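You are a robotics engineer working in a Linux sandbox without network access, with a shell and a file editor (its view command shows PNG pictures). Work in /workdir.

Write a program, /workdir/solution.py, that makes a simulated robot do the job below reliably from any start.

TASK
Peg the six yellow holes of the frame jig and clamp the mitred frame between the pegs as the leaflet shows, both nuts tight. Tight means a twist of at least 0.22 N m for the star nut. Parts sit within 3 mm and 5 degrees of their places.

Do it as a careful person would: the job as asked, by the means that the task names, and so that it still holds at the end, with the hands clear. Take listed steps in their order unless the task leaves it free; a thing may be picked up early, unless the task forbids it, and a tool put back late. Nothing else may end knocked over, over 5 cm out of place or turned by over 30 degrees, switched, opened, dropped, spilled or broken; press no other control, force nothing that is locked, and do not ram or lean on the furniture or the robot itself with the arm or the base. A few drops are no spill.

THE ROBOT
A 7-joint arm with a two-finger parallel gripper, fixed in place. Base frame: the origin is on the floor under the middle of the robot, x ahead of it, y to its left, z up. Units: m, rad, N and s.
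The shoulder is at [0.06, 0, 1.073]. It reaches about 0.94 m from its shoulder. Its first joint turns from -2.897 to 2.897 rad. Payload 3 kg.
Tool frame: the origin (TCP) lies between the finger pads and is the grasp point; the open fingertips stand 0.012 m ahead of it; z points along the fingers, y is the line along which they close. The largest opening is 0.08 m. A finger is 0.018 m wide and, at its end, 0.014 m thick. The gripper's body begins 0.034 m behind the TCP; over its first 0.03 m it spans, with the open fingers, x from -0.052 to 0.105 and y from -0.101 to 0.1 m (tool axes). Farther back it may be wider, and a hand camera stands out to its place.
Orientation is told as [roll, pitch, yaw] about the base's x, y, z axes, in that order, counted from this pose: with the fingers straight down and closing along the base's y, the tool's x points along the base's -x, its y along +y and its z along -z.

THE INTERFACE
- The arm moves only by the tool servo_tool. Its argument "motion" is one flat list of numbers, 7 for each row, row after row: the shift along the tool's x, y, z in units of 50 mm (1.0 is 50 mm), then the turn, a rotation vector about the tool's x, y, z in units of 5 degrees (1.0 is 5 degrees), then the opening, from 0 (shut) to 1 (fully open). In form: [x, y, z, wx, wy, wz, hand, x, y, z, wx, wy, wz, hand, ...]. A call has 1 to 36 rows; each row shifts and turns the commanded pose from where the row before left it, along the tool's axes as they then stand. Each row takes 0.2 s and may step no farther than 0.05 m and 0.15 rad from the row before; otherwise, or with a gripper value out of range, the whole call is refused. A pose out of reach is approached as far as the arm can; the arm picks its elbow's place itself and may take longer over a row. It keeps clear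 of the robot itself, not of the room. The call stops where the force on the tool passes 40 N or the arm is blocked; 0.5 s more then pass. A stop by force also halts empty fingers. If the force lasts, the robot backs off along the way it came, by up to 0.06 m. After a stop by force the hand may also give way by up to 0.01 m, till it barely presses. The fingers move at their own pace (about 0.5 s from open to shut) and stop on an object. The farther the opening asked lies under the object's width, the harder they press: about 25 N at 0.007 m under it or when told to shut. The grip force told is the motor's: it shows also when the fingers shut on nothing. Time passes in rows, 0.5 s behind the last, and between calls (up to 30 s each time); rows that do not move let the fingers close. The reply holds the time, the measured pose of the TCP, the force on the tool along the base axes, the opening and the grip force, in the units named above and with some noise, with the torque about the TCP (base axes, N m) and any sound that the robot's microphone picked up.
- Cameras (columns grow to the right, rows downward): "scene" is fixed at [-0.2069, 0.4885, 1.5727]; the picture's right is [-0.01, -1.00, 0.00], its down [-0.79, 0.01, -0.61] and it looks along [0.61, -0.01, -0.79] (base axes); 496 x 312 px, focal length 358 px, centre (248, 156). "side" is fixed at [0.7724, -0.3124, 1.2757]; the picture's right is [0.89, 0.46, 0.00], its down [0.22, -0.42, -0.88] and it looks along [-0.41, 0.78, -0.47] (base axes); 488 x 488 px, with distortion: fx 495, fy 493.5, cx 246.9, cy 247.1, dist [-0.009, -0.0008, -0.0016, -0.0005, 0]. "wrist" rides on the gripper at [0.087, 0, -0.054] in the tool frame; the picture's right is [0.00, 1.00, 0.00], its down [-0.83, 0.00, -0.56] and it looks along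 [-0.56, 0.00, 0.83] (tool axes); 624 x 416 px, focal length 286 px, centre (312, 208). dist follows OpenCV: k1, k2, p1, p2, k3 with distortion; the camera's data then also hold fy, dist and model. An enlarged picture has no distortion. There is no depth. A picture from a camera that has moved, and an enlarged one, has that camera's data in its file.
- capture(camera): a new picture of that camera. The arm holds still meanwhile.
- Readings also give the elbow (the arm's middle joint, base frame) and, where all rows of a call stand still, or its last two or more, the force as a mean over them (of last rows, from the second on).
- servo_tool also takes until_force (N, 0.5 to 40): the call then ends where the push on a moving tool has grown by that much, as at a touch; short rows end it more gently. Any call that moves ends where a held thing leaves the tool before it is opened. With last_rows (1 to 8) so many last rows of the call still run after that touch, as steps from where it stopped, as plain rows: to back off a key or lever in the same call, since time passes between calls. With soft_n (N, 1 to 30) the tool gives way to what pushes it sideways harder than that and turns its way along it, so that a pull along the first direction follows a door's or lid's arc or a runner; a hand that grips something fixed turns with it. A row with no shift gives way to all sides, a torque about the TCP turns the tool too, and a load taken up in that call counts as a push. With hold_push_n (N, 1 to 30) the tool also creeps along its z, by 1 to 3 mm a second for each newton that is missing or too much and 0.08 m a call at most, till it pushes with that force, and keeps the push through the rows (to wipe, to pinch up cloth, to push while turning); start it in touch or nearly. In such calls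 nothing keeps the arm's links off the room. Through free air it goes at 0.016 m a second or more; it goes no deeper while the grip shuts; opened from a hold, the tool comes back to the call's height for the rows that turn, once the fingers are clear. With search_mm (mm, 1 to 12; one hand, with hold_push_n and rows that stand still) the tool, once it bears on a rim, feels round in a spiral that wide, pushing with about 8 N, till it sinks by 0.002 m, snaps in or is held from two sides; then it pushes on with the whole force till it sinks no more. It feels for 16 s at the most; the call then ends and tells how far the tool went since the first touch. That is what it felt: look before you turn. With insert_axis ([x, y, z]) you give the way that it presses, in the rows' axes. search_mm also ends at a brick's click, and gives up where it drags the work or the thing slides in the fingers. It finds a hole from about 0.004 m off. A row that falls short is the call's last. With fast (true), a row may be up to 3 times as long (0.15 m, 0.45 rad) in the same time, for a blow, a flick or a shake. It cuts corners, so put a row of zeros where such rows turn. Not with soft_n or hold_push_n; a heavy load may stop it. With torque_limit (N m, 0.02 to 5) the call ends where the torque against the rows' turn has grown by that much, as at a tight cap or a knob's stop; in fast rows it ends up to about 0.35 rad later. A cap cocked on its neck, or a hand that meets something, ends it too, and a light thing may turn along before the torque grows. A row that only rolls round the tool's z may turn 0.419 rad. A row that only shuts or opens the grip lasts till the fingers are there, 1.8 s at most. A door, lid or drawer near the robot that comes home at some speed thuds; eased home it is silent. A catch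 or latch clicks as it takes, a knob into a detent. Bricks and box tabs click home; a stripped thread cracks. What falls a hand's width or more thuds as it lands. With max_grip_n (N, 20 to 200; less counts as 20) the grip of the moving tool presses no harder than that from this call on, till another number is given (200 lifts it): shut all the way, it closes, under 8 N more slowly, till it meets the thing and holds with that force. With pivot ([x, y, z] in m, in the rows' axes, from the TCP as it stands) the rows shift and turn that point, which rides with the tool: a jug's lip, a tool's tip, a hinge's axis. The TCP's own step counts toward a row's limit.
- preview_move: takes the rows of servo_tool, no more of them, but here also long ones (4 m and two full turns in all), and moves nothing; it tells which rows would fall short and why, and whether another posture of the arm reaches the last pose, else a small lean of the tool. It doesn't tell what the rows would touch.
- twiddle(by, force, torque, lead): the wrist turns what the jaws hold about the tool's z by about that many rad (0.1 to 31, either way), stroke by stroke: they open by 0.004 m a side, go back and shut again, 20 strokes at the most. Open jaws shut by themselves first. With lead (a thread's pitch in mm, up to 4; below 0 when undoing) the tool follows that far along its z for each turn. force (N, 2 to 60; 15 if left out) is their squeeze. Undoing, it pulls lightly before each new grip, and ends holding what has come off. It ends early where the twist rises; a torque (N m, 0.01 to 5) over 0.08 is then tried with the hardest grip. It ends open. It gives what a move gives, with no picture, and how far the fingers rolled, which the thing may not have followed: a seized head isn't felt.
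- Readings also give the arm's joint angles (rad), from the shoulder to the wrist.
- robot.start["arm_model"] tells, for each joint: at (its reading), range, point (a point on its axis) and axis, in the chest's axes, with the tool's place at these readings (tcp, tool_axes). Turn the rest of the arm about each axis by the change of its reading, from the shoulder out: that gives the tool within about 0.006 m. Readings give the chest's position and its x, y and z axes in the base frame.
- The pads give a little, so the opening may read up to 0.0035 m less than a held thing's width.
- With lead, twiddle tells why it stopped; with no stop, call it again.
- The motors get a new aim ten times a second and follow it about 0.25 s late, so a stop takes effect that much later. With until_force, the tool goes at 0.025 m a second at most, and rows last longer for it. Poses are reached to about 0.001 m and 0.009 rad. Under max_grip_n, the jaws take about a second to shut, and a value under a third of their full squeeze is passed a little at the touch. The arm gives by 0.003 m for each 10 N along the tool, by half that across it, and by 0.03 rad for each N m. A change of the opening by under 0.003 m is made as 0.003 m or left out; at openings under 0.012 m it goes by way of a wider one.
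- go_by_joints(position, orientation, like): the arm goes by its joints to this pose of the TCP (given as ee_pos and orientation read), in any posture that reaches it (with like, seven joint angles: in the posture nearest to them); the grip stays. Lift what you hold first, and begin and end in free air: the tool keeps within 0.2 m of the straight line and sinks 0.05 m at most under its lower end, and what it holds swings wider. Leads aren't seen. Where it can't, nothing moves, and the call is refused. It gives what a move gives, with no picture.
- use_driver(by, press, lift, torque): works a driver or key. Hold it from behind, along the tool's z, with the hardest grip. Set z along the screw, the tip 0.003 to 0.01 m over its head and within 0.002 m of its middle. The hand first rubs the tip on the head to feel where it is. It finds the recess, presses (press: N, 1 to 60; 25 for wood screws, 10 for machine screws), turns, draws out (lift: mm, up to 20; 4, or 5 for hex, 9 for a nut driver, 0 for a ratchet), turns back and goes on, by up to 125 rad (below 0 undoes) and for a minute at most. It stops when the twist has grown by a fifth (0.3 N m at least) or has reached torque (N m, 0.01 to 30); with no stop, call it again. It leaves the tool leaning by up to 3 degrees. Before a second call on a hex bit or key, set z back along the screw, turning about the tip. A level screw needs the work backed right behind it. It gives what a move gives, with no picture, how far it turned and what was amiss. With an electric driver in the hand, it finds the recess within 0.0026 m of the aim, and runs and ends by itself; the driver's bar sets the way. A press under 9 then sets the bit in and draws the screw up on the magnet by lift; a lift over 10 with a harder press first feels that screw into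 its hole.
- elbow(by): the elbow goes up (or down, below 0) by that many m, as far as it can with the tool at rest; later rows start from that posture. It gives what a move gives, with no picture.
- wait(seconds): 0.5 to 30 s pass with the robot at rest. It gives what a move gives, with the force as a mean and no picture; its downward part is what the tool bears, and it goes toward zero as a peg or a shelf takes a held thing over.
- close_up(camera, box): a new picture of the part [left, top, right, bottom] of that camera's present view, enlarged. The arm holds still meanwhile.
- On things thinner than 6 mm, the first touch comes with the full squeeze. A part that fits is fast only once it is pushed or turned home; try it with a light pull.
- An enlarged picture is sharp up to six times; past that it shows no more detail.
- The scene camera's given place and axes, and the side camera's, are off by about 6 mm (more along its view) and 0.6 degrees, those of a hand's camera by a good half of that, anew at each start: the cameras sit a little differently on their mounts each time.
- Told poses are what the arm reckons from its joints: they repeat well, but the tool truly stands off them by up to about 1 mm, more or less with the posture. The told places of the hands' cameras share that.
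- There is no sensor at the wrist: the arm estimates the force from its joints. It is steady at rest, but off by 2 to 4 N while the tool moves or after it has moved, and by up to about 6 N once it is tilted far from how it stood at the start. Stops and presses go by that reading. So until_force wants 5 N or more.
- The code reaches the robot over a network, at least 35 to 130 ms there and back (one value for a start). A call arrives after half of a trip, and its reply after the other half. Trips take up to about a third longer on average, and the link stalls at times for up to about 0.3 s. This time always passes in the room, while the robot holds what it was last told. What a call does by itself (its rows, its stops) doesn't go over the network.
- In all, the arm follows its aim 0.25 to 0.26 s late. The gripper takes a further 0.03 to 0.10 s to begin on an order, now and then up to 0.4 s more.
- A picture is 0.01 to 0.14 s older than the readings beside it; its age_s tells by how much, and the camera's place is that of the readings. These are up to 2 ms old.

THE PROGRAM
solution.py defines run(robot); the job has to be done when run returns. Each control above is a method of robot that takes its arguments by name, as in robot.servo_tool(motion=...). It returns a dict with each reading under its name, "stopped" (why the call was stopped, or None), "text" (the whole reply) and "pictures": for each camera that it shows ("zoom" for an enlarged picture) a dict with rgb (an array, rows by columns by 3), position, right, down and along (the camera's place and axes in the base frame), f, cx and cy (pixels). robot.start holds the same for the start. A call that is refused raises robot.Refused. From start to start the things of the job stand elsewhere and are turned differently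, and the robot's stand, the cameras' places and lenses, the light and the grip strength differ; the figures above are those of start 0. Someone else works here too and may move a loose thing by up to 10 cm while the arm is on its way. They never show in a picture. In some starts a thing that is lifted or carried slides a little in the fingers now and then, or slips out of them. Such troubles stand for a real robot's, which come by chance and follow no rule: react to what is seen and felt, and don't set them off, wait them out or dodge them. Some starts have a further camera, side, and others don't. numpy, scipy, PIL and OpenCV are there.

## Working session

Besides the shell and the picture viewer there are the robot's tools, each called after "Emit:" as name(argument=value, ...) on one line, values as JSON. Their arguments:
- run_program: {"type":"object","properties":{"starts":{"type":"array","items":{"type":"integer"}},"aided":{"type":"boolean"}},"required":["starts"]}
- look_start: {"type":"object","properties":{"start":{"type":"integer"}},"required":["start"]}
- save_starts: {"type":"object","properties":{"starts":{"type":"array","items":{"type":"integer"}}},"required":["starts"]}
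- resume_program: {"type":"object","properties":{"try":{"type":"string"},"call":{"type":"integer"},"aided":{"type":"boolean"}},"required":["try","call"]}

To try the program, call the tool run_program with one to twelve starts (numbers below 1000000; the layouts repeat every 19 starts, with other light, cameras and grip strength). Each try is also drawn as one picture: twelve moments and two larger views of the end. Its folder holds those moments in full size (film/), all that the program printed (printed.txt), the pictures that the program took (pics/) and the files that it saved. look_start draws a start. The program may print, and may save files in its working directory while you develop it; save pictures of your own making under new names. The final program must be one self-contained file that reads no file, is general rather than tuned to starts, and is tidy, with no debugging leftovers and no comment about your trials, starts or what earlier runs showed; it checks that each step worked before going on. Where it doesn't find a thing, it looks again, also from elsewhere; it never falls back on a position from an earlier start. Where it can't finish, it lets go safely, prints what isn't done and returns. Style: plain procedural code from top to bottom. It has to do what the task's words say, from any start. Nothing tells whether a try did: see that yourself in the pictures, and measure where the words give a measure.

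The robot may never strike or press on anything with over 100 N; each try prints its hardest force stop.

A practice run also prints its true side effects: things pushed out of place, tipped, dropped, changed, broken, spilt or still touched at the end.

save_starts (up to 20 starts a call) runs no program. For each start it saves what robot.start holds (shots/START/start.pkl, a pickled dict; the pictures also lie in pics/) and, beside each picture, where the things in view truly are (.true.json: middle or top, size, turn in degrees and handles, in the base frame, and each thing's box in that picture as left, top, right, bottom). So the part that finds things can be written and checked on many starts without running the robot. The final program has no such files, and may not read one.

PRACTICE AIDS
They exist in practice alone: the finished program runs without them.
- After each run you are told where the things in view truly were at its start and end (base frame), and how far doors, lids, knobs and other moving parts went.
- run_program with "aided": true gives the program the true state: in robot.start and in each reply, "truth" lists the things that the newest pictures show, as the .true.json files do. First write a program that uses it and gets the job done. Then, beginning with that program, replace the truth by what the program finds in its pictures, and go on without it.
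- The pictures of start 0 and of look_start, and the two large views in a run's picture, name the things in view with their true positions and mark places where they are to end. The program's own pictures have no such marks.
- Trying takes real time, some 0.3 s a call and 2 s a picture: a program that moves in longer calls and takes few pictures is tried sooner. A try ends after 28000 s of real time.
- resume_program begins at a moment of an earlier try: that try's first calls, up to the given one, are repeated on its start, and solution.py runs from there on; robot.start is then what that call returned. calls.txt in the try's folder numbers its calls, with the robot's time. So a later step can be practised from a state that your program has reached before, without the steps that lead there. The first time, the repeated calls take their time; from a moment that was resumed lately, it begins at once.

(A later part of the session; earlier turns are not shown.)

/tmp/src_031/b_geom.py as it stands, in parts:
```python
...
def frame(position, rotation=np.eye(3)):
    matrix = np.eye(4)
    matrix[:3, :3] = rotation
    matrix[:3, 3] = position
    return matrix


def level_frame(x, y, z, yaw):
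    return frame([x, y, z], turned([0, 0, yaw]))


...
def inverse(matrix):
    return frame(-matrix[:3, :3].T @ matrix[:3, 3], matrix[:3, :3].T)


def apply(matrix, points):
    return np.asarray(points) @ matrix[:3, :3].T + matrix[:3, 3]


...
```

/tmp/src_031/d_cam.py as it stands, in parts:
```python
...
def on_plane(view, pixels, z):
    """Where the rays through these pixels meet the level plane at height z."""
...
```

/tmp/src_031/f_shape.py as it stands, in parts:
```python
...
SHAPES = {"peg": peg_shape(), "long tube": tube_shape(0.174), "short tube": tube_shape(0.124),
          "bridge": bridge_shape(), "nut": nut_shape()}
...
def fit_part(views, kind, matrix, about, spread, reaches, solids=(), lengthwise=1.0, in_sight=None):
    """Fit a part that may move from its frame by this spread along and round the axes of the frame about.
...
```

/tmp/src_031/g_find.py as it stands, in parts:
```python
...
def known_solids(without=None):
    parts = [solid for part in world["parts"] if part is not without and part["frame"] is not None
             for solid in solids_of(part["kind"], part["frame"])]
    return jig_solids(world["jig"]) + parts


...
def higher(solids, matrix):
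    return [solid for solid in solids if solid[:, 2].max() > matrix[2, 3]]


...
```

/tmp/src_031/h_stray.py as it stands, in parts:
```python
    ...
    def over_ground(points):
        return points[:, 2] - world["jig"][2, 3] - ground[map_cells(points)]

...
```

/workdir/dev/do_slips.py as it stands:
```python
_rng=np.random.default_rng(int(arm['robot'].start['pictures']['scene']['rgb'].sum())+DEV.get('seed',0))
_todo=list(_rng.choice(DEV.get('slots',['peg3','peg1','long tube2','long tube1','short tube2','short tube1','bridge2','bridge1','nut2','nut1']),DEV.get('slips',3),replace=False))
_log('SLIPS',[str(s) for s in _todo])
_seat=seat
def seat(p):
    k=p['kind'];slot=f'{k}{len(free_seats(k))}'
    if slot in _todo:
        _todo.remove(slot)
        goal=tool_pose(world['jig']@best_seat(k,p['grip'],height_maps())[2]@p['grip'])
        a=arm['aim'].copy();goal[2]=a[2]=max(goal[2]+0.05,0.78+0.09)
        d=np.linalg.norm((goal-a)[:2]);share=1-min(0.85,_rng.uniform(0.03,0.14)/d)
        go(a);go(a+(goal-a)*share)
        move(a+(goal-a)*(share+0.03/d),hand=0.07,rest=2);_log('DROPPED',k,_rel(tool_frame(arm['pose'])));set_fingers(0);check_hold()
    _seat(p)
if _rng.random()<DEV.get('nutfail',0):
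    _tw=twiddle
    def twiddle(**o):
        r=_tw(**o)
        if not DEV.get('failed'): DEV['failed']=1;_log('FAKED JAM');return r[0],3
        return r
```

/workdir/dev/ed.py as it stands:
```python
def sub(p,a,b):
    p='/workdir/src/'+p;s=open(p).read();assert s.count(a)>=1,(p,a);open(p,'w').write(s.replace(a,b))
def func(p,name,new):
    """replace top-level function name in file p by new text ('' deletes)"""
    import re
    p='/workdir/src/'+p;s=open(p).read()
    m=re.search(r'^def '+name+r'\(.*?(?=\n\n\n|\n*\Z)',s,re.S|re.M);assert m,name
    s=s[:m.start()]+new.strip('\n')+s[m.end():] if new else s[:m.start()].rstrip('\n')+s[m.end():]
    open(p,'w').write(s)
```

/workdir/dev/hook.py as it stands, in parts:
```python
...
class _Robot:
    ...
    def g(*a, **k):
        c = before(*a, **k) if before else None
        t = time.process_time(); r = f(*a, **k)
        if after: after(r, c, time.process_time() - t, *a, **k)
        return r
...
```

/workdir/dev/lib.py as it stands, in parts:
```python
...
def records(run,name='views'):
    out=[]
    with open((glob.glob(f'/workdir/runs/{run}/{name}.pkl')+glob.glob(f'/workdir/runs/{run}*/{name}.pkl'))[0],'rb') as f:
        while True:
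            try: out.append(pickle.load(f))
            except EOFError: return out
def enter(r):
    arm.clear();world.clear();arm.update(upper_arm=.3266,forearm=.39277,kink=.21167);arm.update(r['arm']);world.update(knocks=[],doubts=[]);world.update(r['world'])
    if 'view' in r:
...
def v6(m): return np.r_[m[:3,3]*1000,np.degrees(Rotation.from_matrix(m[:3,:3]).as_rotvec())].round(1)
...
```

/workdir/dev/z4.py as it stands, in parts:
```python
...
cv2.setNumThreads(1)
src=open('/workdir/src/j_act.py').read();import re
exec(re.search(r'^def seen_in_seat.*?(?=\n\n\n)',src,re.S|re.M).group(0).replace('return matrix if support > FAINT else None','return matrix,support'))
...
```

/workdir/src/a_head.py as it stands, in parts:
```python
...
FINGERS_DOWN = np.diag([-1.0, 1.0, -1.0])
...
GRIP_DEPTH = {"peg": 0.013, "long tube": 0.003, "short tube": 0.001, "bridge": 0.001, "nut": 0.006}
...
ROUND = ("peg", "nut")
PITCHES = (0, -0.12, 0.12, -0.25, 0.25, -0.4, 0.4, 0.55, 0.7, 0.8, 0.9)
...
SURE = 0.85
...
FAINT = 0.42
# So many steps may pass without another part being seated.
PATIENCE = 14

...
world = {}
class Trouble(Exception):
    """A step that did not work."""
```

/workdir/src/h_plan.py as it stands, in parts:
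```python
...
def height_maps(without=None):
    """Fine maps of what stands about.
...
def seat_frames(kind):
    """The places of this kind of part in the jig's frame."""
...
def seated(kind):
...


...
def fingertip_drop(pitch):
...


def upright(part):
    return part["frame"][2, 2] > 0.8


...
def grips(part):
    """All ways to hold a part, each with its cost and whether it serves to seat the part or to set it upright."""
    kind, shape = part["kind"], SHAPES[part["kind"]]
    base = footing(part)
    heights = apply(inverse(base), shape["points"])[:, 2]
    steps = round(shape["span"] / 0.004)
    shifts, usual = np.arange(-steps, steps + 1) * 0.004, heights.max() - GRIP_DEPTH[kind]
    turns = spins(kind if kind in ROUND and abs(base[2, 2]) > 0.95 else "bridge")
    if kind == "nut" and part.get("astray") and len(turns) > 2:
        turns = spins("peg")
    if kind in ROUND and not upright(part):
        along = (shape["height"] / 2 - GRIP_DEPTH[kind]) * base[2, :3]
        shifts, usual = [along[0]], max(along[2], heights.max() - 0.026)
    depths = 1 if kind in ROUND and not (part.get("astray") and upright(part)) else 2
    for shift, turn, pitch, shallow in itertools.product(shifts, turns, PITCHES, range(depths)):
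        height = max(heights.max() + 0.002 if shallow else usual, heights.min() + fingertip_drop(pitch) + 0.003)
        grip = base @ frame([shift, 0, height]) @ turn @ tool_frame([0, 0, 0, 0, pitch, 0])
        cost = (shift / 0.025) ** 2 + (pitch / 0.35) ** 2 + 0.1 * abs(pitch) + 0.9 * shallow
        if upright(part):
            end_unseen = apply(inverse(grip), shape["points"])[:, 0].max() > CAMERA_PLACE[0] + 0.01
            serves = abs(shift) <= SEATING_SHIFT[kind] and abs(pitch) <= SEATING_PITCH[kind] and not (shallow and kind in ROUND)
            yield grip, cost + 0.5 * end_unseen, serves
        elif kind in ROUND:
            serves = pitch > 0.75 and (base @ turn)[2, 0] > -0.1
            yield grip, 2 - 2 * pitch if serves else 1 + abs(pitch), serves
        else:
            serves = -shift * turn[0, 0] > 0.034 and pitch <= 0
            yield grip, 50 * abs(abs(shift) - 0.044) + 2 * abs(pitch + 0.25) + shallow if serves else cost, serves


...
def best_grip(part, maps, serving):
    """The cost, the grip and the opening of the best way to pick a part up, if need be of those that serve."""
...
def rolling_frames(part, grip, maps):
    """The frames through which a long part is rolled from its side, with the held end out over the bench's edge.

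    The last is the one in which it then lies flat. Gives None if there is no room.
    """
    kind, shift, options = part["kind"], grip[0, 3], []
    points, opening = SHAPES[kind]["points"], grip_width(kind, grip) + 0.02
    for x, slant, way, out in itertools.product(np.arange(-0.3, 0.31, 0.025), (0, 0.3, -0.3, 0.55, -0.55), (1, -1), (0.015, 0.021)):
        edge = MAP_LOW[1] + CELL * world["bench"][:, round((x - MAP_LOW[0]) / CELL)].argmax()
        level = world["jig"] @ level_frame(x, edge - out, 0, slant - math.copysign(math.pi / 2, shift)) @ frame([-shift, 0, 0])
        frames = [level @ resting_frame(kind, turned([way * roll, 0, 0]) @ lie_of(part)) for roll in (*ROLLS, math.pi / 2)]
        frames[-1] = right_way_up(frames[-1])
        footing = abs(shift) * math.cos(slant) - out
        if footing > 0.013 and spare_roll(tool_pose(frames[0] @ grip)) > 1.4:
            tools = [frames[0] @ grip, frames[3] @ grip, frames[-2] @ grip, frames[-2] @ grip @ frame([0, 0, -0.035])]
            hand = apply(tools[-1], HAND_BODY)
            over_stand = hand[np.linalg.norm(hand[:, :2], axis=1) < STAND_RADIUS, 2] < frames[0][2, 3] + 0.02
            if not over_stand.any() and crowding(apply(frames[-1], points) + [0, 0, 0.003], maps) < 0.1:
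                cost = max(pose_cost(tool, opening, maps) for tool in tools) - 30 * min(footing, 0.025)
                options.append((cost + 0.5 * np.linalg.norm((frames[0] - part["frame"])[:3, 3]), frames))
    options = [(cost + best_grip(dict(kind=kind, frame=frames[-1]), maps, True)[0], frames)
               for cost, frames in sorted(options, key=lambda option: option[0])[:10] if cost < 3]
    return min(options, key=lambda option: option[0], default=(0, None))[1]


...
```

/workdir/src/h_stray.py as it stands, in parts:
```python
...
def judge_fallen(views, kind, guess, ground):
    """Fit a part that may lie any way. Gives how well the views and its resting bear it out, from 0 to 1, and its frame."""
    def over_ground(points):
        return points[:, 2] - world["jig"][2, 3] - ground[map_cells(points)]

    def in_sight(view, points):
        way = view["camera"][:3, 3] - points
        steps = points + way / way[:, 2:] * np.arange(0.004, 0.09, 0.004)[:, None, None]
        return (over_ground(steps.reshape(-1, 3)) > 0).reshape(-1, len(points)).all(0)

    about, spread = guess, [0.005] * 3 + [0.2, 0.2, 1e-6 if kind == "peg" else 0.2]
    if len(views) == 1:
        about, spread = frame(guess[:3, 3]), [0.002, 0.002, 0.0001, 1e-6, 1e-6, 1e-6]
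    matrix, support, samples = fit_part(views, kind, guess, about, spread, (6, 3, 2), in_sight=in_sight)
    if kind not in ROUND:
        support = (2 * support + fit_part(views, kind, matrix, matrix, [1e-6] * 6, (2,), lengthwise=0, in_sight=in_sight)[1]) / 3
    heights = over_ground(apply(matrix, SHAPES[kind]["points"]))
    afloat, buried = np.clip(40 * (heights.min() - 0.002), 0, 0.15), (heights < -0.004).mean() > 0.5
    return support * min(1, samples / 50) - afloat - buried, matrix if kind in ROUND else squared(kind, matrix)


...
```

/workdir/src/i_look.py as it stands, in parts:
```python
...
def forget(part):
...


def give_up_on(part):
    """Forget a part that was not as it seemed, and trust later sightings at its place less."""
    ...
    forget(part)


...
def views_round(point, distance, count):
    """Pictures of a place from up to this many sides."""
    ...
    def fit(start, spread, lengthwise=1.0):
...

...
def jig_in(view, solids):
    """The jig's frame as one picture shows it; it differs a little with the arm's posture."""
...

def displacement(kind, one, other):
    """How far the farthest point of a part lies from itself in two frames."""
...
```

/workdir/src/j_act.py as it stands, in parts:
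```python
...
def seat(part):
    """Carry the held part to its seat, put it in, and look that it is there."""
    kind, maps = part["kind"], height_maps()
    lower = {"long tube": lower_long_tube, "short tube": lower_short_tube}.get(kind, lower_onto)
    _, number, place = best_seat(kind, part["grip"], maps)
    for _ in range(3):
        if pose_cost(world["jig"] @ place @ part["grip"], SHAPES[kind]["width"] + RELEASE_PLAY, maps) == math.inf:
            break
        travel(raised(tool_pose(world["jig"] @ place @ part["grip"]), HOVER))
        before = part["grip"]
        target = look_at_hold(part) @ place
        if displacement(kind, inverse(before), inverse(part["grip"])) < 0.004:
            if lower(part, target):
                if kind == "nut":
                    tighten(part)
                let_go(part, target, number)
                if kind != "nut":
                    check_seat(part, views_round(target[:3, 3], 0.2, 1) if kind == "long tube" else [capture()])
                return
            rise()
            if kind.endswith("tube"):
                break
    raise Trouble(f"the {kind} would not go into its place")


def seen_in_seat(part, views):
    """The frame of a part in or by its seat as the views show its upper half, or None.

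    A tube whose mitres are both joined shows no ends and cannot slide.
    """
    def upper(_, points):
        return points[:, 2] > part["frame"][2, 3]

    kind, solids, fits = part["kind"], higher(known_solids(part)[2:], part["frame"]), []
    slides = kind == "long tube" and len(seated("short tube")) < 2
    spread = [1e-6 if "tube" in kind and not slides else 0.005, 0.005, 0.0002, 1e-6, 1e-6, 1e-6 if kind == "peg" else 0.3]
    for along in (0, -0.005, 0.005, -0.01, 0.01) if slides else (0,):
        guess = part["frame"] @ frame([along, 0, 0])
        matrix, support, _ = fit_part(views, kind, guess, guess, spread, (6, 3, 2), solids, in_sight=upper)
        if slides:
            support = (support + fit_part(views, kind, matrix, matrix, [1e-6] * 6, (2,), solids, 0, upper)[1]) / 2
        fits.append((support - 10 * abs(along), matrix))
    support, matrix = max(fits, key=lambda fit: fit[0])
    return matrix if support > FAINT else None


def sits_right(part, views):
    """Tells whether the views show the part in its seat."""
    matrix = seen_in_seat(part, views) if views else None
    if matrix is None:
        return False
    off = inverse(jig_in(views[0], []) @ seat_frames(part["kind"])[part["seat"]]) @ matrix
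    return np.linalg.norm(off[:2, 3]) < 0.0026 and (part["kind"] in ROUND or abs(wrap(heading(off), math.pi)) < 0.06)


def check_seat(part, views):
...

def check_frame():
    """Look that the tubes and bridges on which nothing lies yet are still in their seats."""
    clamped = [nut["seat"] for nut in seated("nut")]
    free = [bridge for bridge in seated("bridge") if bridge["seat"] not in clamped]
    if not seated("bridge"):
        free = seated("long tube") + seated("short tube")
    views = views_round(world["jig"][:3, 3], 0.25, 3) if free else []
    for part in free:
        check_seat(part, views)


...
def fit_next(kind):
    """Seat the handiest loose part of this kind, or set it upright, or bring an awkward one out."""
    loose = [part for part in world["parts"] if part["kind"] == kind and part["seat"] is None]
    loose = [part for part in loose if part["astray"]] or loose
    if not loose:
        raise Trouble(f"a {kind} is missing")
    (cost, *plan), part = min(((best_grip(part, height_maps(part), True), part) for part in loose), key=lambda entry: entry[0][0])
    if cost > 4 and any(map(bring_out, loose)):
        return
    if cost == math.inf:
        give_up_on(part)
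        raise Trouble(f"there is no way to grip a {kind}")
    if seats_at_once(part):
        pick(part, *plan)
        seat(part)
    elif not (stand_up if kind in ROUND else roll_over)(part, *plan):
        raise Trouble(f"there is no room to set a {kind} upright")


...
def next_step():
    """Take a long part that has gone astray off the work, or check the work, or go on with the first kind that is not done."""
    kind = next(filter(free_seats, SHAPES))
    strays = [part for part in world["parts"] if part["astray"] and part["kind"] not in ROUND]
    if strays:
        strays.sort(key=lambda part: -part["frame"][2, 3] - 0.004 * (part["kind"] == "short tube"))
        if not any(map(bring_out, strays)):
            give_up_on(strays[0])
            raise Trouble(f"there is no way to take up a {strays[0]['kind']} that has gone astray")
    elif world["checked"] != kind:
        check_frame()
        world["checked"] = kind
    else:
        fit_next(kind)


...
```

```bash
cd /workdir; python - <<'P'
exec(open('dev/ed.py').read())
func('j_act.py','seen_in_seat','''def seen_in_seat(part, views):
    """The frame of a part in or by its seat as the views show its upper half, or None.

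    A tube whose mitres are both joined shows no ends and cannot slide.
    """
    def upper(_, points):
        return points[:, 2] > part["frame"][2, 3]

    kind, solids, best = part["kind"], higher(known_solids(part)[2:], part["frame"]), (FAINT, None)
    tube, slides = "tube" in kind, kind == "long tube" and len(seated("short tube")) < 2
    spread = [1e-6 if tube and not slides else 0.005, 0.005, 0.0002, 1e-6, 1e-6, 1e-6 if kind == "peg" else 0.3]
    ends = ((0, 0), (0.004, 0.004), (0, 0.005), (0.005, 0), (0.004, 0.009), (0.009, 0.004)) if tube else ((0, 0),)
    for (left, right), along in itertools.product(ends, (0, -0.005, 0.005, -0.01, 0.01) if slides else (0,)):
        guess = part["frame"] @ level_frame(along, (left + right) / 2, 0, (right - left) / SHAPES[kind]["length"])
        matrix, support, _ = fit_part(views, kind, guess, guess, spread, (6, 3, 2), solids, in_sight=upper)
        if slides:
            support = (support + fit_part(views, kind, matrix, matrix, [1e-6] * 6, (2,), solids, 0, upper)[1]) / 2
        best = max(best, (support - 10 * displacement(kind, guess, part["frame"]), matrix), key=lambda fit: fit[0])
        if best[0] > SURE:
            break
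    return best[1]
''')
func('j_act.py','sits_right','''def sits_right(part, views):
    """Tells whether the views show the part in its seat."""
    matrix = seen_in_seat(part, views) if views else None
    if matrix is None:
        return False
    off = inverse(jig_in(views[0], []) @ seat_frames(part["kind"])[part["seat"]]) @ matrix
    askew = 0 if part["kind"] in ROUND else abs(off[1, 3]) + abs(off[1, 0]) * SHAPES[part["kind"]]["length"] / 2
    return np.linalg.norm(off[:2, 3]) < 0.0026 and askew < 0.0036
''')
func('j_act.py','check_seat','''def loosen(part):
    """Count a seated part as astray, and with it the parts that lie on it or between its mitres."""
    kinds = {"long tube": ("short tube", "bridge"), "short tube": ("bridge",)}.get(part["kind"], ())
    for other in [part, *itertools.chain(*map(seated, kinds))]:
        other.update(seat=None, astray=True)


def check_seat(part, views):
    """Where the views do not show a part in its seat, look from more sides; if it is not there, it counts as loose again."""
    if sits_right(part, views):
        return
    views = views_round(part["frame"][:3, 3], 0.22, 3)
    if not sits_right(part, views):
        part["frame"] = seen_in_seat(part, views)
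        loosen(part)
        if part["frame"] is None:
            forget(part)
        raise Trouble(f"the {part['kind']} is not in its place")
''')
func('j_act.py','check_frame','''def check_frame():
    """Look that the tubes and bridges are still in their seats, as far as no nut clamps them yet."""
    clamped = [nut["seat"] for nut in seated("nut")]
    free = [bridge for bridge in seated("bridge") if bridge["seat"] not in clamped]
    if not clamped:
        free += seated("short tube") + seated("long tube")
    views = views_round(world["jig"][:3, 3], 0.25, 3) if free else []
    for part in free:
        check_seat(part, views)
''')
sub('j_act.py','''    raise Trouble(f"the {kind} would not go into its place")''','''    part["refusals"] = part.get("refusals", 0) + 1
    if kind == "short tube" and part["refusals"] % 2 == 0:
        for tube in seated("long tube"):
            loosen(tube)
    raise Trouble(f"the {kind} would not go into its place")''')
sub('a_head.py','PATIENCE = 14','PATIENCE = 30')
sub('h_stray.py','''    heights = over_ground(apply(matrix, SHAPES[kind]["points"]))
    afloat, buried = np.clip(40 * (heights.min() - 0.002), 0, 0.15), (heights < -0.004).mean() > 0.5
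''','''    heights, core = [over_ground(apply(matrix, SHAPES[kind]["points"] * scale)) for scale in (1, 0.55)]
    afloat, buried = np.clip(40 * (heights.min() - 0.002), 0, 0.15), ((heights < -0.004) | (core < -0.004)).mean() > 0.5
''')
sub('h_plan.py','''        shifts, usual = [along[0]], max(along[2], heights.max() - 0.026)
    depths = 1 if kind in ROUND and not (part.get("astray") and upright(part)) else 2
    for shift, turn, pitch, shallow in itertools.product(shifts, turns, PITCHES, range(depths)):
        height = max(heights.max() + 0.002 if shallow else usual, heights.min() + fingertip_drop(pitch) + 0.003)
''','''        shifts, usual = [along[0]], max(along[2], heights.max() - 0.026)
        shallowest = usual + 0.007
        if kind == "peg" and part.get("astray"):
            shifts += [along[0] - 0.012, along[0] - 0.006, along[0] + 0.006, along[0] + 0.011]
    depths = 1 if kind in ROUND and not part.get("astray") else 2
    for shift, turn, pitch, shallow in itertools.product(shifts, turns, PITCHES, range(depths)):
        height = max(shallowest if shallow else usual, heights.min() + fingertip_drop(pitch) + 0.003)
''')
sub('h_plan.py','''    shifts, usual = np.arange(-steps, steps + 1) * 0.004, heights.max() - GRIP_DEPTH[kind]
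''','''    shifts, usual, shallowest = np.arange(-steps, steps + 1) * 0.004, heights.max() - GRIP_DEPTH[kind], heights.max() + 0.002
''')
sub('h_plan.py','''            serves = pitch > 0.75 and (base @ turn)[2, 0] > -0.1
            yield grip, 2 - 2 * pitch if serves else 1 + abs(pitch), serves
''','''            serves = pitch > 0.75 and (base @ turn)[2, 0] > -0.1 and shift == shifts[0] and not shallow
            yield grip, 2 - 2 * pitch if serves else 1 + abs(pitch) + 50 * abs(shift - shifts[0]) + 0.5 * shallow, serves
''')
P
cat > dev/z7.py <<'P'
from lib import *
for run,n in zip(sys.argv[1::2],sys.argv[2::2]):
    S=min(records(run,'states'),key=lambda s:abs(s['n']-int(n)));enter(S)
    for p in [p for p in world['parts'] if p['astray']]:
        t=time.time();print(run,S['n'],p['kind'],v6(inverse(world['jig'])@p['frame']),[ (round(c,2),g is not None and v6(g@frame([0,0,0],FINGERS_DOWN)),o) for c,g,o in (best_grip(p,height_maps(p),s) for s in (True,False))],round(time.time()-t,1))
P
cd dev; grep -E "NEXT|FALLEN" ../runs/030_start4/log.txt | awk '/FALLEN/{p=1} p' | cut -c1-60 | head -8;  python z7.py 030_start4 228 030_start23 342 030_start3 900; cat z4.py
```

```text
[111 t163] FALLEN peg 5 0.7 (-40.1 -48.9 12.7 11.5 86.4 -12.
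[111 t163] NEXT peg real 233
[111 t163] NEXT peg real 233
[136 t214] FALLEN peg 5 0.56 (274.8 -96.4 -23.2 -109.4 33.7 
[167 t274] FALLEN peg 5 0.66 (-39.9 -48.9 12.5 11.9 88.8 -11
[167 t274] NEXT peg real 374
[167 t274] NEXT peg real 374
[183 t311] FALLEN peg 5 0.67 (-39.8 -48.8 12.9 11.9 88.3 -11
030_start4 214 peg [-39.8 -48.8  12.9  11.9  88.3 -11.4] [(inf, False, None), (np.float64(2.34), array([  -1.9,    0. ,   24. , -125.8,    0.5,  128.2]), np.float64(0.040999049361363525))] 0.3
030_start23 342 nut [ -4.5   8.3  11.2  -2.7   0.4 153.8] [(inf, False, None), (inf, False, None)] 0.7
030_start3 811 nut [-14.2 -13.4  13.2  20.3  43.8 -19.6] [(inf, False, None), (inf, False, None)] 0.1
# offline: seat checks on recorded views
import os;os.environ['OMP_NUM_THREADS']=os.environ['OPENBLAS_NUM_THREADS']='1'
from lib import *
from multiprocessing import Pool
cv2.setNumThreads(1)
src=open('/workdir/src/j_act.py').read();import re
exec(re.search(r'^def seen_in_seat.*?(?=\n\n\n)',src,re.S|re.M).group(0).replace('return matrix if support > FAINT else None','return matrix,support'))
def one(run):
    RR=records(run);out=[];i=0
    while i<len(RR):
        r=RR[i];tag=r['tag'];j=i+1
        multi='check_frame' in tag or 'shortcomings' in tag
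        if multi:
            while j<len(RR) and RR[j]['tag']==tag and j-i<3: j+=1
        if (multi and 'check_seat' not in tag) or ('seat' in tag[-3:] and 'look_at_hold' not in tag) or 'check_seat' in tag[-2:] and run<'026':
            views=[enter(x) for x in RR[i:j]]
            ps=[p for p in world['parts'] if p['seat'] is not None]
            if not multi: ps=[min(ps,key=lambda p:np.linalg.norm(p['frame'][:3,3]-on_plane(views[0],[312,208] if 'views_round' in tag else [312,300],0.8))-0.03*list(SHAPES).index(p['kind']))] if ps else []
            for p in ps:
                m,s=seen_in_seat(p,views);off=inverse(jig_in(views[0],[])@seat_frames(p['kind'])[p['seat']])@m
                out.append((p['kind'],len(views),len(seated('short tube')),round(s,2),round(np.linalg.norm(off[:2,3])*1000,1),run,r['n']))
        i=j
    return out
if __name__=='__main__':
    R=sum(Pool(2).map(one,[os.path.basename(d) for a in sys.argv[1:] for d in sorted(glob.glob(f'/workdir/runs/{a}*'))],1),[])
    for key in sorted({r[:3] for r in R}):
        g=[r for r in R if r[:3]==key];s=np.array([r[3] for r in g]);o=np.array([r[4] for r in g])
        print(key,len(g),'support',np.percentile(s,[0,10,50]).round(2),'off',np.percentile(o,[50,90,100]).round(1),[(r[5][4:],r[6],r[3],r[4]) for r in g if r[3]<0.55 or r[4]>2.4][:4])
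```

```bash
cd /workdir; python - <<'P'
exec(open('dev/ed.py').read())
func('j_act.py','check_frame','''def free_bridges():
    return [bridge for bridge in seated("bridge") if all(nut["seat"] != bridge["seat"] for nut in seated("nut"))]


def check_frame():
    """Look that the tubes and bridges are still in their seats, as far as no nut clamps them yet."""
    free = free_bridges() + ([] if seated("nut") else seated("short tube") + seated("long tube"))
    views = views_round(world["jig"][:3, 3], 0.25, 3) if free else []
    for part in free:
        check_seat(part, views)
''')
sub('j_act.py','''    if cost == math.inf:
        give_up_on(part)
        raise Trouble(f"there is no way to grip a {kind}")
''','''    if cost == math.inf:
        in_frame = (np.abs(apply(inverse(world["jig"]), part["frame"][:3, 3])) < [0.07, 0.045, 0.04]).all()
        if in_frame and free_bridges():
            loosen(*free_bridges())
        else:
            give_up_on(part)
        raise Trouble(f"there is no way to grip a {kind}")
''')
func('j_act.py','loosen','''def loosen(*parts):
    """Count seated parts of one kind as astray, and with them the parts that lie on them or between their mitres."""
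    kinds = {"long tube": ("short tube", "bridge"), "short tube": ("bridge",)}.get(parts[0]["kind"], ())
    for part in itertools.chain(parts, *map(seated, kinds)):
        part.update(seat=None, astray=True)
''')
sub('j_act.py','''        for tube in seated("long tube"):
            loosen(tube)
''','''        loosen(*seated("long tube"))
''')
sub('j_act.py','''    """Take a long part that has gone astray off the work, or check the work, or go on with the first kind that is not done."""
    kind = next(filter(free_seats, SHAPES))
    strays = [part for part in world["parts"] if part["astray"] and part["kind"] not in ROUND]
''','''    """Take a part that has gone astray off the work, or check the work, or go on with the first kind that is not done."""
    kind = next(filter(free_seats, SHAPES))
    strays = [part for part in world["parts"] if part["astray"] and not (part["kind"] == kind and kind in ROUND)]
''')
P
cat > dev/z4.py <<'P'
# offline: seat checks on recorded views
import os;os.environ['OMP_NUM_THREADS']=os.environ['OPENBLAS_NUM_THREADS']='1'
from lib import *
from multiprocessing import Pool
cv2.setNumThreads(1)
src=open('/workdir/src/j_act.py').read();import re
exec(re.search(r'^def seen_in_seat.*?(?=\n\n\n)',src,re.S|re.M).group(0).replace('return best[1]','return best[::-1]').replace('(FAINT, None)','(0, None)'))
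def one(run):
    RR=records(run);out=[];i=0
    while i<len(RR):
        r=RR[i];tag=r['tag'];j=i+1
        multi='check_frame' in tag or 'shortcomings' in tag
        if multi:
            while j<len(RR) and RR[j]['tag']==tag and j-i<3: j+=1
        if (multi and 'check_seat' not in tag) or ('seat' in tag[-3:] and 'look_at_hold' not in tag and 'check_seat' not in tag):
            views=[enter(x) for x in RR[i:j]]
            ps=[p for p in world['parts'] if p['seat'] is not None and p['kind'] not in ROUND]
            if not multi: ps=[min(ps,key=lambda p:np.linalg.norm(p['frame'][:3,3]-on_plane(views[0],[312,208] if 'views_round' in tag else [312,300],0.8))-0.03*list(SHAPES).index(p['kind']))] if ps and not seated('nut') else []
            for p in ps:
                t=time.time();m,s=seen_in_seat(p,views)
                if m is None: m=np.eye(4)
                off=inverse(jig_in(views[0],[])@seat_frames(p['kind'])[p['seat']])@m
                out.append((p['kind'],len(views),len(seated('short tube')),round(s,2),round(np.linalg.norm(off[:2,3])*1000,1),round((abs(off[1,3])+abs(off[1,0])*SHAPES[p['kind']]['length']/2)*1000,1),run,r['n'],time.time()-t))
        i=j
    return out
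if __name__=='__main__':
    R=sum(Pool(2).map(one,[os.path.basename(d) for a in sys.argv[1:] for d in sorted(glob.glob(f'/workdir/runs/{a}*'))],1),[])
    for key in sorted({r[:3] for r in R}):
        g=[r for r in R if r[:3]==key];s,o,k,t=[np.array([r[i] for r in g]) for i in (3,4,5,8)]
        print(key,len(g),'support',np.percentile(s,[0,10,50]).round(2),'off',np.percentile(o,[50,90,100]).round(1),'askew',np.percentile(k,[50,90,100]).round(1),'t',t.max().round(1),[(r[6][9:],r[7],float(r[3]),float(r[4]),float(r[5])) for r in g if r[3]<0.5 or r[4]>2.5 or r[5]>3.2][:8])
P
cd dev; time python z4.py 031; python z4.py 030_start12
```

```text
('bridge', 1, 2) 22 support [0.99 0.99 1.  ] off [0.4 0.7 1.5] askew [0.4 0.7 0.7] t 0.0 []
('bridge', 3, 2) 44 support [0.86 0.95 1.  ] off [0.5 0.9 1.1] askew [0.4 0.8 1. ] t 0.1 []
('long tube', 1, 0) 24 support [0.74 0.76 0.8 ] off [0.8 1.3 1.7] askew [0.8 1.5 2.6] t 0.5 []
('long tube', 3, 0) 28 support [0.74 0.76 0.89] off [0.8 1.6 2.2] askew [0.8 1.2 2.5] t 1.0 []
('long tube', 3, 1) 4 support [0.77 0.77 0.82] off [1.  1.3 1.4] askew [0.6 1.5 1.6] t 0.9 []
('long tube', 3, 2) 70 support [0.49 0.52 0.78] off [0.5 0.9 1.5] askew [0.7 1.2 1.7] t 0.2 [('28', 186, 0.49, 0.7, 1.0)]
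('short tube', 1, 1) 12 support [0.74 0.79 0.89] off [0.4 1.2 1.3] askew [0.6 2.  2.1] t 0.1 []
('short tube', 1, 2) 11 support [0.6  0.69 0.8 ] off [0.5 1.  1.4] askew [0.9 1.8 2.3] t 0.1 []
('short tube', 3, 1) 2 support [1. 1. 1.] off [0.3 0.4 0.4] askew [0.8 0.9 0.9] t 0.1 []
('short tube', 3, 2) 70 support [0.62 0.72 0.83] off [0.5 1.1 1.2] askew [0.8 1.8 2.9] t 0.2 []
('long tube', 1, 0) 2 support [0.82 0.82 0.83] off [0.8 0.8 0.8] askew [0.8 0.9 0.9] t 0.4 []
('long tube', 3, 0) 14 support [0.85 0.86 0.88] off [3.4 4.4 5. ] askew [ 8.  10.6 12.1] t 0.2 [('12', 180, 0.88, 5.0, 10.5), ('12', 180, 0.86, 4.0, 12.1), ('12', 223, 0.9, 4.4, 10.6), ('12', 223, 0.85, 3.5, 9.9), ('12', 261, 0.86, 4.4, 10.6), ('12', 261, 0.88, 2.3, 6.4), ('12', 297, 0.87, 4.2, 9.8), ('12', 297, 0.89, 1.8, 6.5)]
real	0m21.676s
user	0m38.649s
sys	0m0.688s
```

```bash
cd /workdir; python - <<'P'
exec(open('dev/ed.py').read())
func('j_act.py','check_seat','''def check_seat(part, views):
    """Where the views do not show a part in its seat, look from more sides; if it is not there, it counts as loose again."""
    if sits_right(part, views):
        return
    views = views_round(part["frame"][:3, 3], 0.22, 3)
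    matrix = seen_in_seat(part, views)
    half_hidden = matrix is None and "tube" in part["kind"] and seated("bridge")
    if not (half_hidden or sits_right(part, views)):
        loosen(part)
        part["frame"] = matrix
        if matrix is None:
            forget(part)
        raise Trouble(f"the {part['kind']} is not in its place")
''')
sub('j_act.py','''    for (left, right), along in itertools.product(ends, (0, -0.005, 0.005, -0.01, 0.01) if slides else (0,)):
''','''    for (left, right), along in itertools.product(ends if views else (), (0, -0.005, 0.005, -0.01, 0.01) if slides else (0,)):
''')
sub('j_act.py','''    matrix = seen_in_seat(part, views) if views else None
''','''    matrix = seen_in_seat(part, views)
''')
P
./build.sh "dict(do=open('/workdir/dev/do_slips.py').read(),slips=3,nutfail=0.0,patience=22)"
```

```text
2082 solution.py
```

Emit:
run_program(starts=[1,4,12,15,23,3], aided=true)

```text
start 1: the program ran to its end; ended at 23 s after 20 calls; force stops 0; side effects: none; picture: runs/034_start1/film.png
truly, at the start (base frame, m): locating peg middle [0.262, 0.382, 0.772], turned -45.0 degrees; locating peg middle [0.296, 0.416, 0.772], turned -45.0 degrees; locating peg middle [0.33, 0.45, 0.772], turned -45.0 degrees; locating peg middle [0.363, 0.484, 0.772], turned -45.0 degrees; locating peg middle [0.397, 0.518, 0.772], turned -45.0 degrees; locating peg middle [0.431, 0.552, 0.772], turned -45.0 degrees; long mitred tube middle [0.363, 0.566, 0.75], turned 46.0 degrees; long mitred tube middle [0.307, 0.606, 0.75], turned -151.0 degrees; short mitred tube middle [0.231, 0.445, 0.75], turned 52.0 degrees; short mitred tube middle [0.168, 0.475, 0.75], turned -127.0 degrees; clamp bridge middle [0.628, 0.485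, 0.748], turned -170.0 degrees; clamp bridge middle [0.452, 0.155, 0.748], turned 30.0 degrees; star nut middle [0.564, 0.177, 0.751], turned -161.0 degrees; star nut middle [0.747, 0.25, 0.751], turned -10.0 degrees
truly, at the end (base frame, m): locating peg middle [0.262, 0.382, 0.772], turned -45.0 degrees; locating peg middle [0.296, 0.416, 0.772], turned -45.0 degrees; locating peg middle [0.33, 0.45, 0.772], turned -45.0 degrees; locating peg middle [0.363, 0.484, 0.772], turned -45.0 degrees; locating peg middle [0.397, 0.518, 0.772], turned -45.0 degrees; locating peg middle [0.431, 0.552, 0.772], turned -45.0 degrees; long mitred tube middle [0.363, 0.566, 0.75], turned 46.0 degrees; long mitred tube middle [0.307, 0.606, 0.75], turned -151.0 degrees; short mitred tube middle [0.231, 0.445, 0.75], turned 52.0 degrees; short mitred tube middle [0.168, 0.475, 0.75], turned -127.0 degrees; clamp bridge middle [0.628, 0.485, 0.748], turned -170.0 degrees; clamp bridge middle [0.452, 0.155, 0.748], turned 30.0 degrees; star nut middle [0.564, 0.177, 0.751], turned -161.0 degrees; star nut middle [0.747, 0.25, 0.751], turned -10.0 degrees; pointed upright middle [0.695, 0.044, 0.752], turned -45.0 degrees; pointed upright middle [0.737, 0.002, 0.752], turned -45.0 degrees
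truly, parts that move: left fixture clamp lever turns from 0 (shut) to 98 (open) degrees: 98 at the start, 98 to 98 on the way, 98 at the end; left fixture clamp plunger slides from -1 (shut) to 14 (open) mm: 12.1 at the start, 12.1 to 12.1 on the way, 12.1 at the end
vey
    find_parts(views, 0.8, False)
    ~~~~~~~~~~^^^^^^^^^^^^^^^^^^^
  File "solution.py", line 2024, in g
    t = time.process_time(); r = f(*a, **k)
                                 ~^^^^^^^^^
  File "solution.py", line 849, in find_parts
    found += sightings(views, kind, rest, solids, taken)
             ~~~~~~~~~^^^^^^^^^^^^^^^^^^^^^^^^^^^^^^^^^^
  File "solution.py", line 834, in sightings
    in_reach = np.linalg.norm((guess[:3, 3] - arm["shoulder"])[:2]) < arm["stretch"] + 0.21
                                                                      ~~~^^^^^^^^^^^
KeyError: 'stretch'

start 4: the program ran to its end; ended at 24 s after 20 calls; force stops 0; side effects: none; picture: runs/034_start4/film.png
truly, at the start (base frame, m): locating peg middle [0.226, 0.417, 0.772], turned -45.0 degrees; locating peg middle [0.26, 0.451, 0.772], turned -45.0 degrees; locating peg middle [0.294, 0.485, 0.772], turned -45.0 degrees; locating peg middle [0.328, 0.519, 0.772], turned -45.0 degrees; locating peg middle [0.362, 0.553, 0.772], turned -45.0 degrees; locating peg middle [0.396, 0.587, 0.772], turned -45.0 degrees; long mitred tube middle [0.563, 0.541, 0.75], turned 135.0 degrees; long mitred tube middle [0.269, 0.618, 0.75], turned -122.0 degrees; short mitred tube middle [0.297, 0.321, 0.75], turned -81.0 degrees; short mitred tube middle [0.185, 0.517, 0.75], turned 140.0 degrees; clamp bridge middle [0.584, 0.147, 0.748], turned 14.0 degrees; clamp bridge middle [0.496, 0.188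, 0.748], turned -44.0 degrees; star nut middle [0.636, 0.406, 0.751], turned 47.0 degrees; star nut middle [0.648, 0.281, 0.751], turned -17.0 degrees; grill rod middle [0.124, 0.583, 0.76], turned 45.0 degrees; grill rod middle [0.095, 0.612, 0.76], turned 45.0 degrees
truly, at the end (base frame, m): locating peg middle [0.226, 0.417, 0.772], turned -45.0 degrees; locating peg middle [0.26, 0.451, 0.772], turned -45.0 degrees; locating peg middle [0.294, 0.485, 0.772], turned -45.0 degrees; locating peg middle [0.328, 0.519, 0.772], turned -45.0 degrees; locating peg middle [0.362, 0.553, 0.772], turned -45.0 degrees; locating peg middle [0.396, 0.587, 0.772], turned -45.0 degrees; long mitred tube middle [0.563, 0.541, 0.75], turned 135.0 degrees; long mitred tube middle [0.269, 0.618, 0.75], turned -122.0 degrees; short mitred tube middle [0.297, 0.321, 0.75], turned -81.0 degrees; short mitred tube middle [0.185, 0.517, 0.75], turned 140.0 degrees; clamp bridge middle [0.584, 0.147, 0.748], turned 14.0 degrees; clamp bridge middle [0.496, 0.188, 0.748], turned -44.0 degrees; star nut middle [0.636, 0.406, 0.751], turned 47.0 degrees; star nut middle [0.648, 0.281, 0.751], turned -17.0 degrees; pointed upright middle [0.659, 0.08, 0.752], turned -45.0 degrees; leaflet middle [0.738, 0.575, 0.873], turned -48.0 degrees
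truly, parts that move: left fixture clamp lever turns from 0 (shut) to 98 (open) degrees: 98 at the start, 98 to 98 on the way, 98 at the end; left fixture clamp plunger slides from -1 (shut) to 14 (open) mm: 12.1 at the start, 12.1 to 12.1 on the way, 12.1 at the end
vey
    find_parts(views, 0.8, False)
    ~~~~~~~~~~^^^^^^^^^^^^^^^^^^^
  File "solution.py", line 2024, in g
    t = time.process_time(); r = f(*a, **k)
                                 ~^^^^^^^^^
  File "solution.py", line 849, in find_parts
    found += sightings(views, kind, rest, solids, taken)
             ~~~~~~~~~^^^^^^^^^^^^^^^^^^^^^^^^^^^^^^^^^^
  File "solution.py", line 834, in sightings
    in_reach = np.linalg.norm((guess[:3, 3] - arm["shoulder"])[:2]) < arm["stretch"] + 0.21
                                                                      ~~~^^^^^^^^^^^
KeyError: 'stretch'

start 12: the program ran to its end; ended at 25 s after 20 calls; force stops 0; side effects: none; picture: runs/034_start12/film.png
truly, at the start (base frame, m): locating peg middle [0.191, 0.523, 0.772], turned -45.0 degrees; locating peg middle [0.225, 0.557, 0.772], turned -45.0 degrees; locating peg middle [0.259, 0.591, 0.772], turned -45.0 degrees; locating peg middle [0.293, 0.625, 0.772], turned -45.0 degrees; locating peg middle [0.327, 0.659, 0.772], turned -45.0 degrees; locating peg middle [0.361, 0.693, 0.772], turned -45.0 degrees; long mitred tube middle [0.273, 0.775, 0.75], turned -103.0 degrees; long mitred tube middle [0.428, 0.704, 0.75], turned -52.0 degrees; short mitred tube middle [0.136, 0.616, 0.75], turned 46.0 degrees; short mitred tube middle [0.095, 0.645, 0.75], turned 43.0 degrees; clamp bridge middle [0.563, 0.287, 0.748], turned 37.0 degrees; clamp bridge middle [0.349,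 0.297, 0.748], turned -154.0 degrees; star nut middle [0.625, 0.445, 0.751], turned -50.0 degrees; star nut middle [0.629, 0.348, 0.751], turned 152.0 degrees; grill rod middle [0.088, 0.689, 0.76], turned 45.0 degrees; grill rod middle [0.06, 0.718, 0.76], turned 45.0 degrees
truly, at the end (base frame, m): locating peg middle [0.191, 0.523, 0.772], turned -45.0 degrees; locating peg middle [0.225, 0.557, 0.772], turned -45.0 degrees; locating peg middle [0.259, 0.591, 0.772], turned -45.0 degrees; locating peg middle [0.293, 0.625, 0.772], turned -45.0 degrees; locating peg middle [0.327, 0.659, 0.772], turned -45.0 degrees; locating peg middle [0.361, 0.693, 0.772], turned -45.0 degrees; long mitred tube middle [0.273, 0.775, 0.75], turned -103.0 degrees; long mitred tube middle [0.428, 0.704, 0.75], turned -52.0 degrees; short mitred tube middle [0.136, 0.616, 0.75], turned 46.0 degrees; short mitred tube middle [0.095, 0.645, 0.75], turned 43.0 degrees; clamp bridge middle [0.563, 0.287, 0.748], turned 37.0 degrees; clamp bridge middle [0.349, 0.297, 0.748], turned -154.0 degrees; star nut middle [0.625, 0.445, 0.751], turned -50.0 degrees; star nut middle [0.629, 0.348, 0.751], turned 152.0 degrees; pointed upright middle [0.624, 0.186, 0.752], turned -45.0 degrees; pointed upright middle [0.666, 0.143, 0.752], turned -45.0 degrees
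truly, parts that move: left fixture clamp lever turns from 0 (shut) to 98 (open) degrees: 98 at the start, 98 to 98 on the way, 98 at the end; left fixture clamp plunger slides from -1 (shut) to 14 (open) mm: 12.1 at the start, 12.1 to 12.1 on the way, 12.1 at the end
vey
    find_parts(views, 0.8, False)
    ~~~~~~~~~~^^^^^^^^^^^^^^^^^^^
  File "solution.py", line 2024, in g
    t = time.process_time(); r = f(*a, **k)
                                 ~^^^^^^^^^
  File "solution.py", line 849, in find_parts
    found += sightings(views, kind, rest, solids, taken)
             ~~~~~~~~~^^^^^^^^^^^^^^^^^^^^^^^^^^^^^^^^^^
  File "solution.py", line 834, in sightings
    in_reach = np.linalg.norm((guess[:3, 3] - arm["shoulder"])[:2]) < arm["stretch"] + 0.21
                                                                      ~~~^^^^^^^^^^^
KeyError: 'stretch'

start 15: the program ran to its end; ended at 24 s after 20 calls; force stops 0; side effects: none; picture: runs/034_start15/film.png
truly, at the start (base frame, m): locating peg middle [0.156, 0.417, 0.772], turned -45.0 degrees; locating peg middle [0.19, 0.451, 0.772], turned -45.0 degrees; locating peg middle [0.223, 0.485, 0.772], turned -45.0 degrees; locating peg middle [0.257, 0.519, 0.772], turned -45.0 degrees; locating peg middle [0.291, 0.553, 0.772], turned -45.0 degrees; locating peg middle [0.325, 0.587, 0.772], turned -45.0 degrees; long mitred tube middle [0.243, 0.574, 0.75], turned 48.0 degrees; long mitred tube middle [0.183, 0.654, 0.75], turned -126.0 degrees; short mitred tube middle [0.267, 0.322, 0.75], turned -34.0 degrees; short mitred tube middle [0.369, 0.699, 0.75], turned 157.0 degrees; clamp bridge middle [0.393, 0.151, 0.748], turned 45.0 degrees; clamp bridge middle [0.724,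 0.234, 0.748], turned -137.0 degrees; star nut middle [0.474, 0.214, 0.751], turned -139.0 degrees; star nut middle [0.572, 0.242, 0.751], turned -171.0 degrees; pointed upright middle [0.589, 0.08, 0.752], turned -45.0 degrees; left fixture clamp lever middle [0.676, -0.047, 0.892], turned to 98.0 degrees (shut 0.0, open 98.0)
truly, at the end (base frame, m): locating peg middle [0.156, 0.417, 0.772], turned -45.0 degrees; locating peg middle [0.19, 0.451, 0.772], turned -45.0 degrees; locating peg middle [0.223, 0.485, 0.772], turned -45.0 degrees; locating peg middle [0.257, 0.519, 0.772], turned -45.0 degrees; locating peg middle [0.291, 0.553, 0.772], turned -45.0 degrees; locating peg middle [0.325, 0.587, 0.772], turned -45.0 degrees; long mitred tube middle [0.243, 0.574, 0.75], turned 48.0 degrees; long mitred tube middle [0.183, 0.654, 0.75], turned -126.0 degrees; short mitred tube middle [0.267, 0.322, 0.75], turned -34.0 degrees; short mitred tube middle [0.369, 0.699, 0.75], turned 157.0 degrees; clamp bridge middle [0.393, 0.151, 0.748], turned 45.0 degrees; clamp bridge middle [0.724, 0.234, 0.748], turned -137.0 degrees; star nut middle [0.474, 0.214, 0.751], turned -139.0 degrees; star nut middle [0.572, 0.242, 0.751], turned -171.0 degrees; leaflet middle [0.634, 0.528, 0.873], turned -44.0 degrees; pointed upright middle [0.589, 0.08, 0.752], turned -45.0 degrees
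truly, parts that move: left fixture clamp lever turns from 0 (shut) to 98 (open) degrees: 98 at the start, 98 to 98 on the way, 98 at the end; left fixture clamp plunger slides from -1 (shut) to 14 (open) mm: 12.1 at the start, 12.1 to 12.1 on the way, 12.1 at the end
vey
    find_parts(views, 0.8, False)
    ~~~~~~~~~~^^^^^^^^^^^^^^^^^^^
  File "solution.py", line 2024, in g
    t = time.process_time(); r = f(*a, **k)
                                 ~^^^^^^^^^
  File "solution.py", line 849, in find_parts
    found += sightings(views, kind, rest, solids, taken)
             ~~~~~~~~~^^^^^^^^^^^^^^^^^^^^^^^^^^^^^^^^^^
  File "solution.py", line 834, in sightings
    in_reach = np.linalg.norm((guess[:3, 3] - arm["shoulder"])[:2]) < arm["stretch"] + 0.21
                                                                      ~~~^^^^^^^^^^^
KeyError: 'stretch'

start 23: the program ran to its end; ended at 25 s after 20 calls; force stops 0; side effects: none; picture: runs/034_start23/film.png
truly, at the start (base frame, m): locating peg middle [0.226, 0.417, 0.772], turned -45.0 degrees; locating peg middle [0.26, 0.451, 0.772], turned -45.0 degrees; locating peg middle [0.294, 0.485, 0.772], turned -45.0 degrees; locating peg middle [0.328, 0.519, 0.772], turned -45.0 degrees; locating peg middle [0.362, 0.553, 0.772], turned -45.0 degrees; locating peg middle [0.396, 0.587, 0.772], turned -45.0 degrees; long mitred tube middle [0.563, 0.541, 0.75], turned 135.0 degrees; long mitred tube middle [0.269, 0.618, 0.75], turned -122.0 degrees; short mitred tube middle [0.297, 0.321, 0.75], turned -81.0 degrees; short mitred tube middle [0.185, 0.517, 0.75], turned 140.0 degrees; clamp bridge middle [0.584, 0.147, 0.748], turned 14.0 degrees; clamp bridge middle [0.496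, 0.188, 0.748], turned -44.0 degrees; star nut middle [0.636, 0.406, 0.751], turned 47.0 degrees; star nut middle [0.648, 0.281, 0.751], turned -17.0 degrees; pointed upright middle [0.659, 0.08, 0.752], turned -45.0 degrees; left fixture clamp lever middle [0.747, -0.047, 0.892], turned to 98.0 degrees (shut 0.0, open 98.0)
truly, at the end (base frame, m): locating peg middle [0.226, 0.417, 0.772], turned -45.0 degrees; locating peg middle [0.26, 0.451, 0.772], turned -45.0 degrees; locating peg middle [0.294, 0.485, 0.772], turned -45.0 degrees; locating peg middle [0.328, 0.519, 0.772], turned -45.0 degrees; locating peg middle [0.362, 0.553, 0.772], turned -45.0 degrees; locating peg middle [0.396, 0.587, 0.772], turned -45.0 degrees; long mitred tube middle [0.563, 0.541, 0.75], turned 135.0 degrees; long mitred tube middle [0.269, 0.618, 0.75], turned -122.0 degrees; short mitred tube middle [0.297, 0.321, 0.75], turned -81.0 degrees; short mitred tube middle [0.185, 0.517, 0.75], turned 140.0 degrees; clamp bridge middle [0.584, 0.147, 0.748], turned 14.0 degrees; clamp bridge middle [0.496, 0.188, 0.748], turned -44.0 degrees; star nut middle [0.636, 0.406, 0.751], turned 47.0 degrees; star nut middle [0.648, 0.281, 0.751], turned -17.0 degrees; pointed upright middle [0.659, 0.08, 0.752], turned -45.0 degrees; leaflet middle [0.738, 0.575, 0.873], turned -48.0 degrees
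truly, parts that move: left fixture clamp lever turns from 0 (shut) to 98 (open) degrees: 98 at the start, 98 to 98 on the way, 98 at the end; left fixture clamp plunger slides from -1 (shut) to 14 (open) mm: 12.1 at the start, 12.1 to 12.1 on the way, 12.1 at the end
vey
    find_parts(views, 0.8, False)
    ~~~~~~~~~~^^^^^^^^^^^^^^^^^^^
  File "solution.py", line 2024, in g
    t = time.process_time(); r = f(*a, **k)
                                 ~^^^^^^^^^
  File "solution.py", line 849, in find_parts
    found += sightings(views, kind, rest, solids, taken)
             ~~~~~~~~~^^^^^^^^^^^^^^^^^^^^^^^^^^^^^^^^^^
  File "solution.py", line 834, in sightings
    in_reach = np.linalg.norm((guess[:3, 3] - arm["shoulder"])[:2]) < arm["stretch"] + 0.21
                                                                      ~~~^^^^^^^^^^^
KeyError: 'stretch'

start 3: the program ran to its end; ended at 25 s after 20 calls; force stops 0; side effects: none; picture: runs/034_start3/film.png
truly, at the start (base frame, m): locating peg middle [0.262, 0.453, 0.772], turned -45.0 degrees; locating peg middle [0.296, 0.486, 0.772], turned -45.0 degrees; locating peg middle [0.33, 0.52, 0.772], turned -45.0 degrees; locating peg middle [0.363, 0.554, 0.772], turned -45.0 degrees; locating peg middle [0.397, 0.588, 0.772], turned -45.0 degrees; locating peg middle [0.431, 0.622, 0.772], turned -45.0 degrees; long mitred tube middle [0.371, 0.645, 0.75], turned 48.0 degrees; long mitred tube middle [0.241, 0.657, 0.75], turned -134.0 degrees; short mitred tube middle [0.337, 0.355, 0.75], turned -22.0 degrees; short mitred tube middle [0.228, 0.536, 0.75], turned 14.0 degrees; clamp bridge middle [0.685, 0.485, 0.748], turned -135.0 degrees; clamp bridge middle [0.487, 0.224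, 0.748], turned 45.0 degrees; star nut middle [0.636, 0.28, 0.751], turned -34.0 degrees; star nut middle [0.749, 0.383, 0.751], turned 46.0 degrees; pointed upright middle [0.695, 0.115, 0.752], turned -45.0 degrees
truly, at the end (base frame, m): locating peg middle [0.262, 0.453, 0.772], turned -45.0 degrees; locating peg middle [0.296, 0.486, 0.772], turned -45.0 degrees; locating peg middle [0.33, 0.52, 0.772], turned -45.0 degrees; locating peg middle [0.363, 0.554, 0.772], turned -45.0 degrees; locating peg middle [0.397, 0.588, 0.772], turned -45.0 degrees; locating peg middle [0.431, 0.622, 0.772], turned -45.0 degrees; long mitred tube middle [0.371, 0.645, 0.75], turned 48.0 degrees; long mitred tube middle [0.241, 0.657, 0.75], turned -134.0 degrees; short mitred tube middle [0.337, 0.355, 0.75], turned -22.0 degrees; short mitred tube middle [0.228, 0.536, 0.75], turned 14.0 degrees; clamp bridge middle [0.685, 0.485, 0.748], turned -135.0 degrees; clamp bridge middle [0.487, 0.224, 0.748], turned 45.0 degrees; star nut middle [0.636, 0.28, 0.751], turned -34.0 degrees; star nut middle [0.749, 0.383, 0.751], turned 46.0 degrees; pointed upright middle [0.695, 0.115, 0.752], turned -45.0 degrees; leaflet middle [0.771, 0.631, 0.873], turned -51.0 degrees
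truly, parts that move: left fixture clamp lever turns from 0 (shut) to 98 (open) degrees: 98 at the start, 98 to 98 on the way, 98 at the end; left fixture clamp plunger slides from -1 (shut) to 14 (open) mm: 12.1 at the start, 12.1 to 12.1 on the way, 12.1 at the end
vey
    find_parts(views, 0.8, False)
    ~~~~~~~~~~^^^^^^^^^^^^^^^^^^^
  File "solution.py", line 2024, in g
    t = time.process_time(); r = f(*a, **k)
                                 ~^^^^^^^^^
  File "solution.py", line 849, in find_parts
    found += sightings(views, kind, rest, solids, taken)
             ~~~~~~~~~^^^^^^^^^^^^^^^^^^^^^^^^^^^^^^^^^^
  File "solution.py", line 834, in sightings
    in_reach = np.linalg.norm((guess[:3, 3] - arm["shoulder"])[:2]) < arm["stretch"] + 0.21
                                                                      ~~~^^^^^^^^^^^
KeyError: 'stretch'
```

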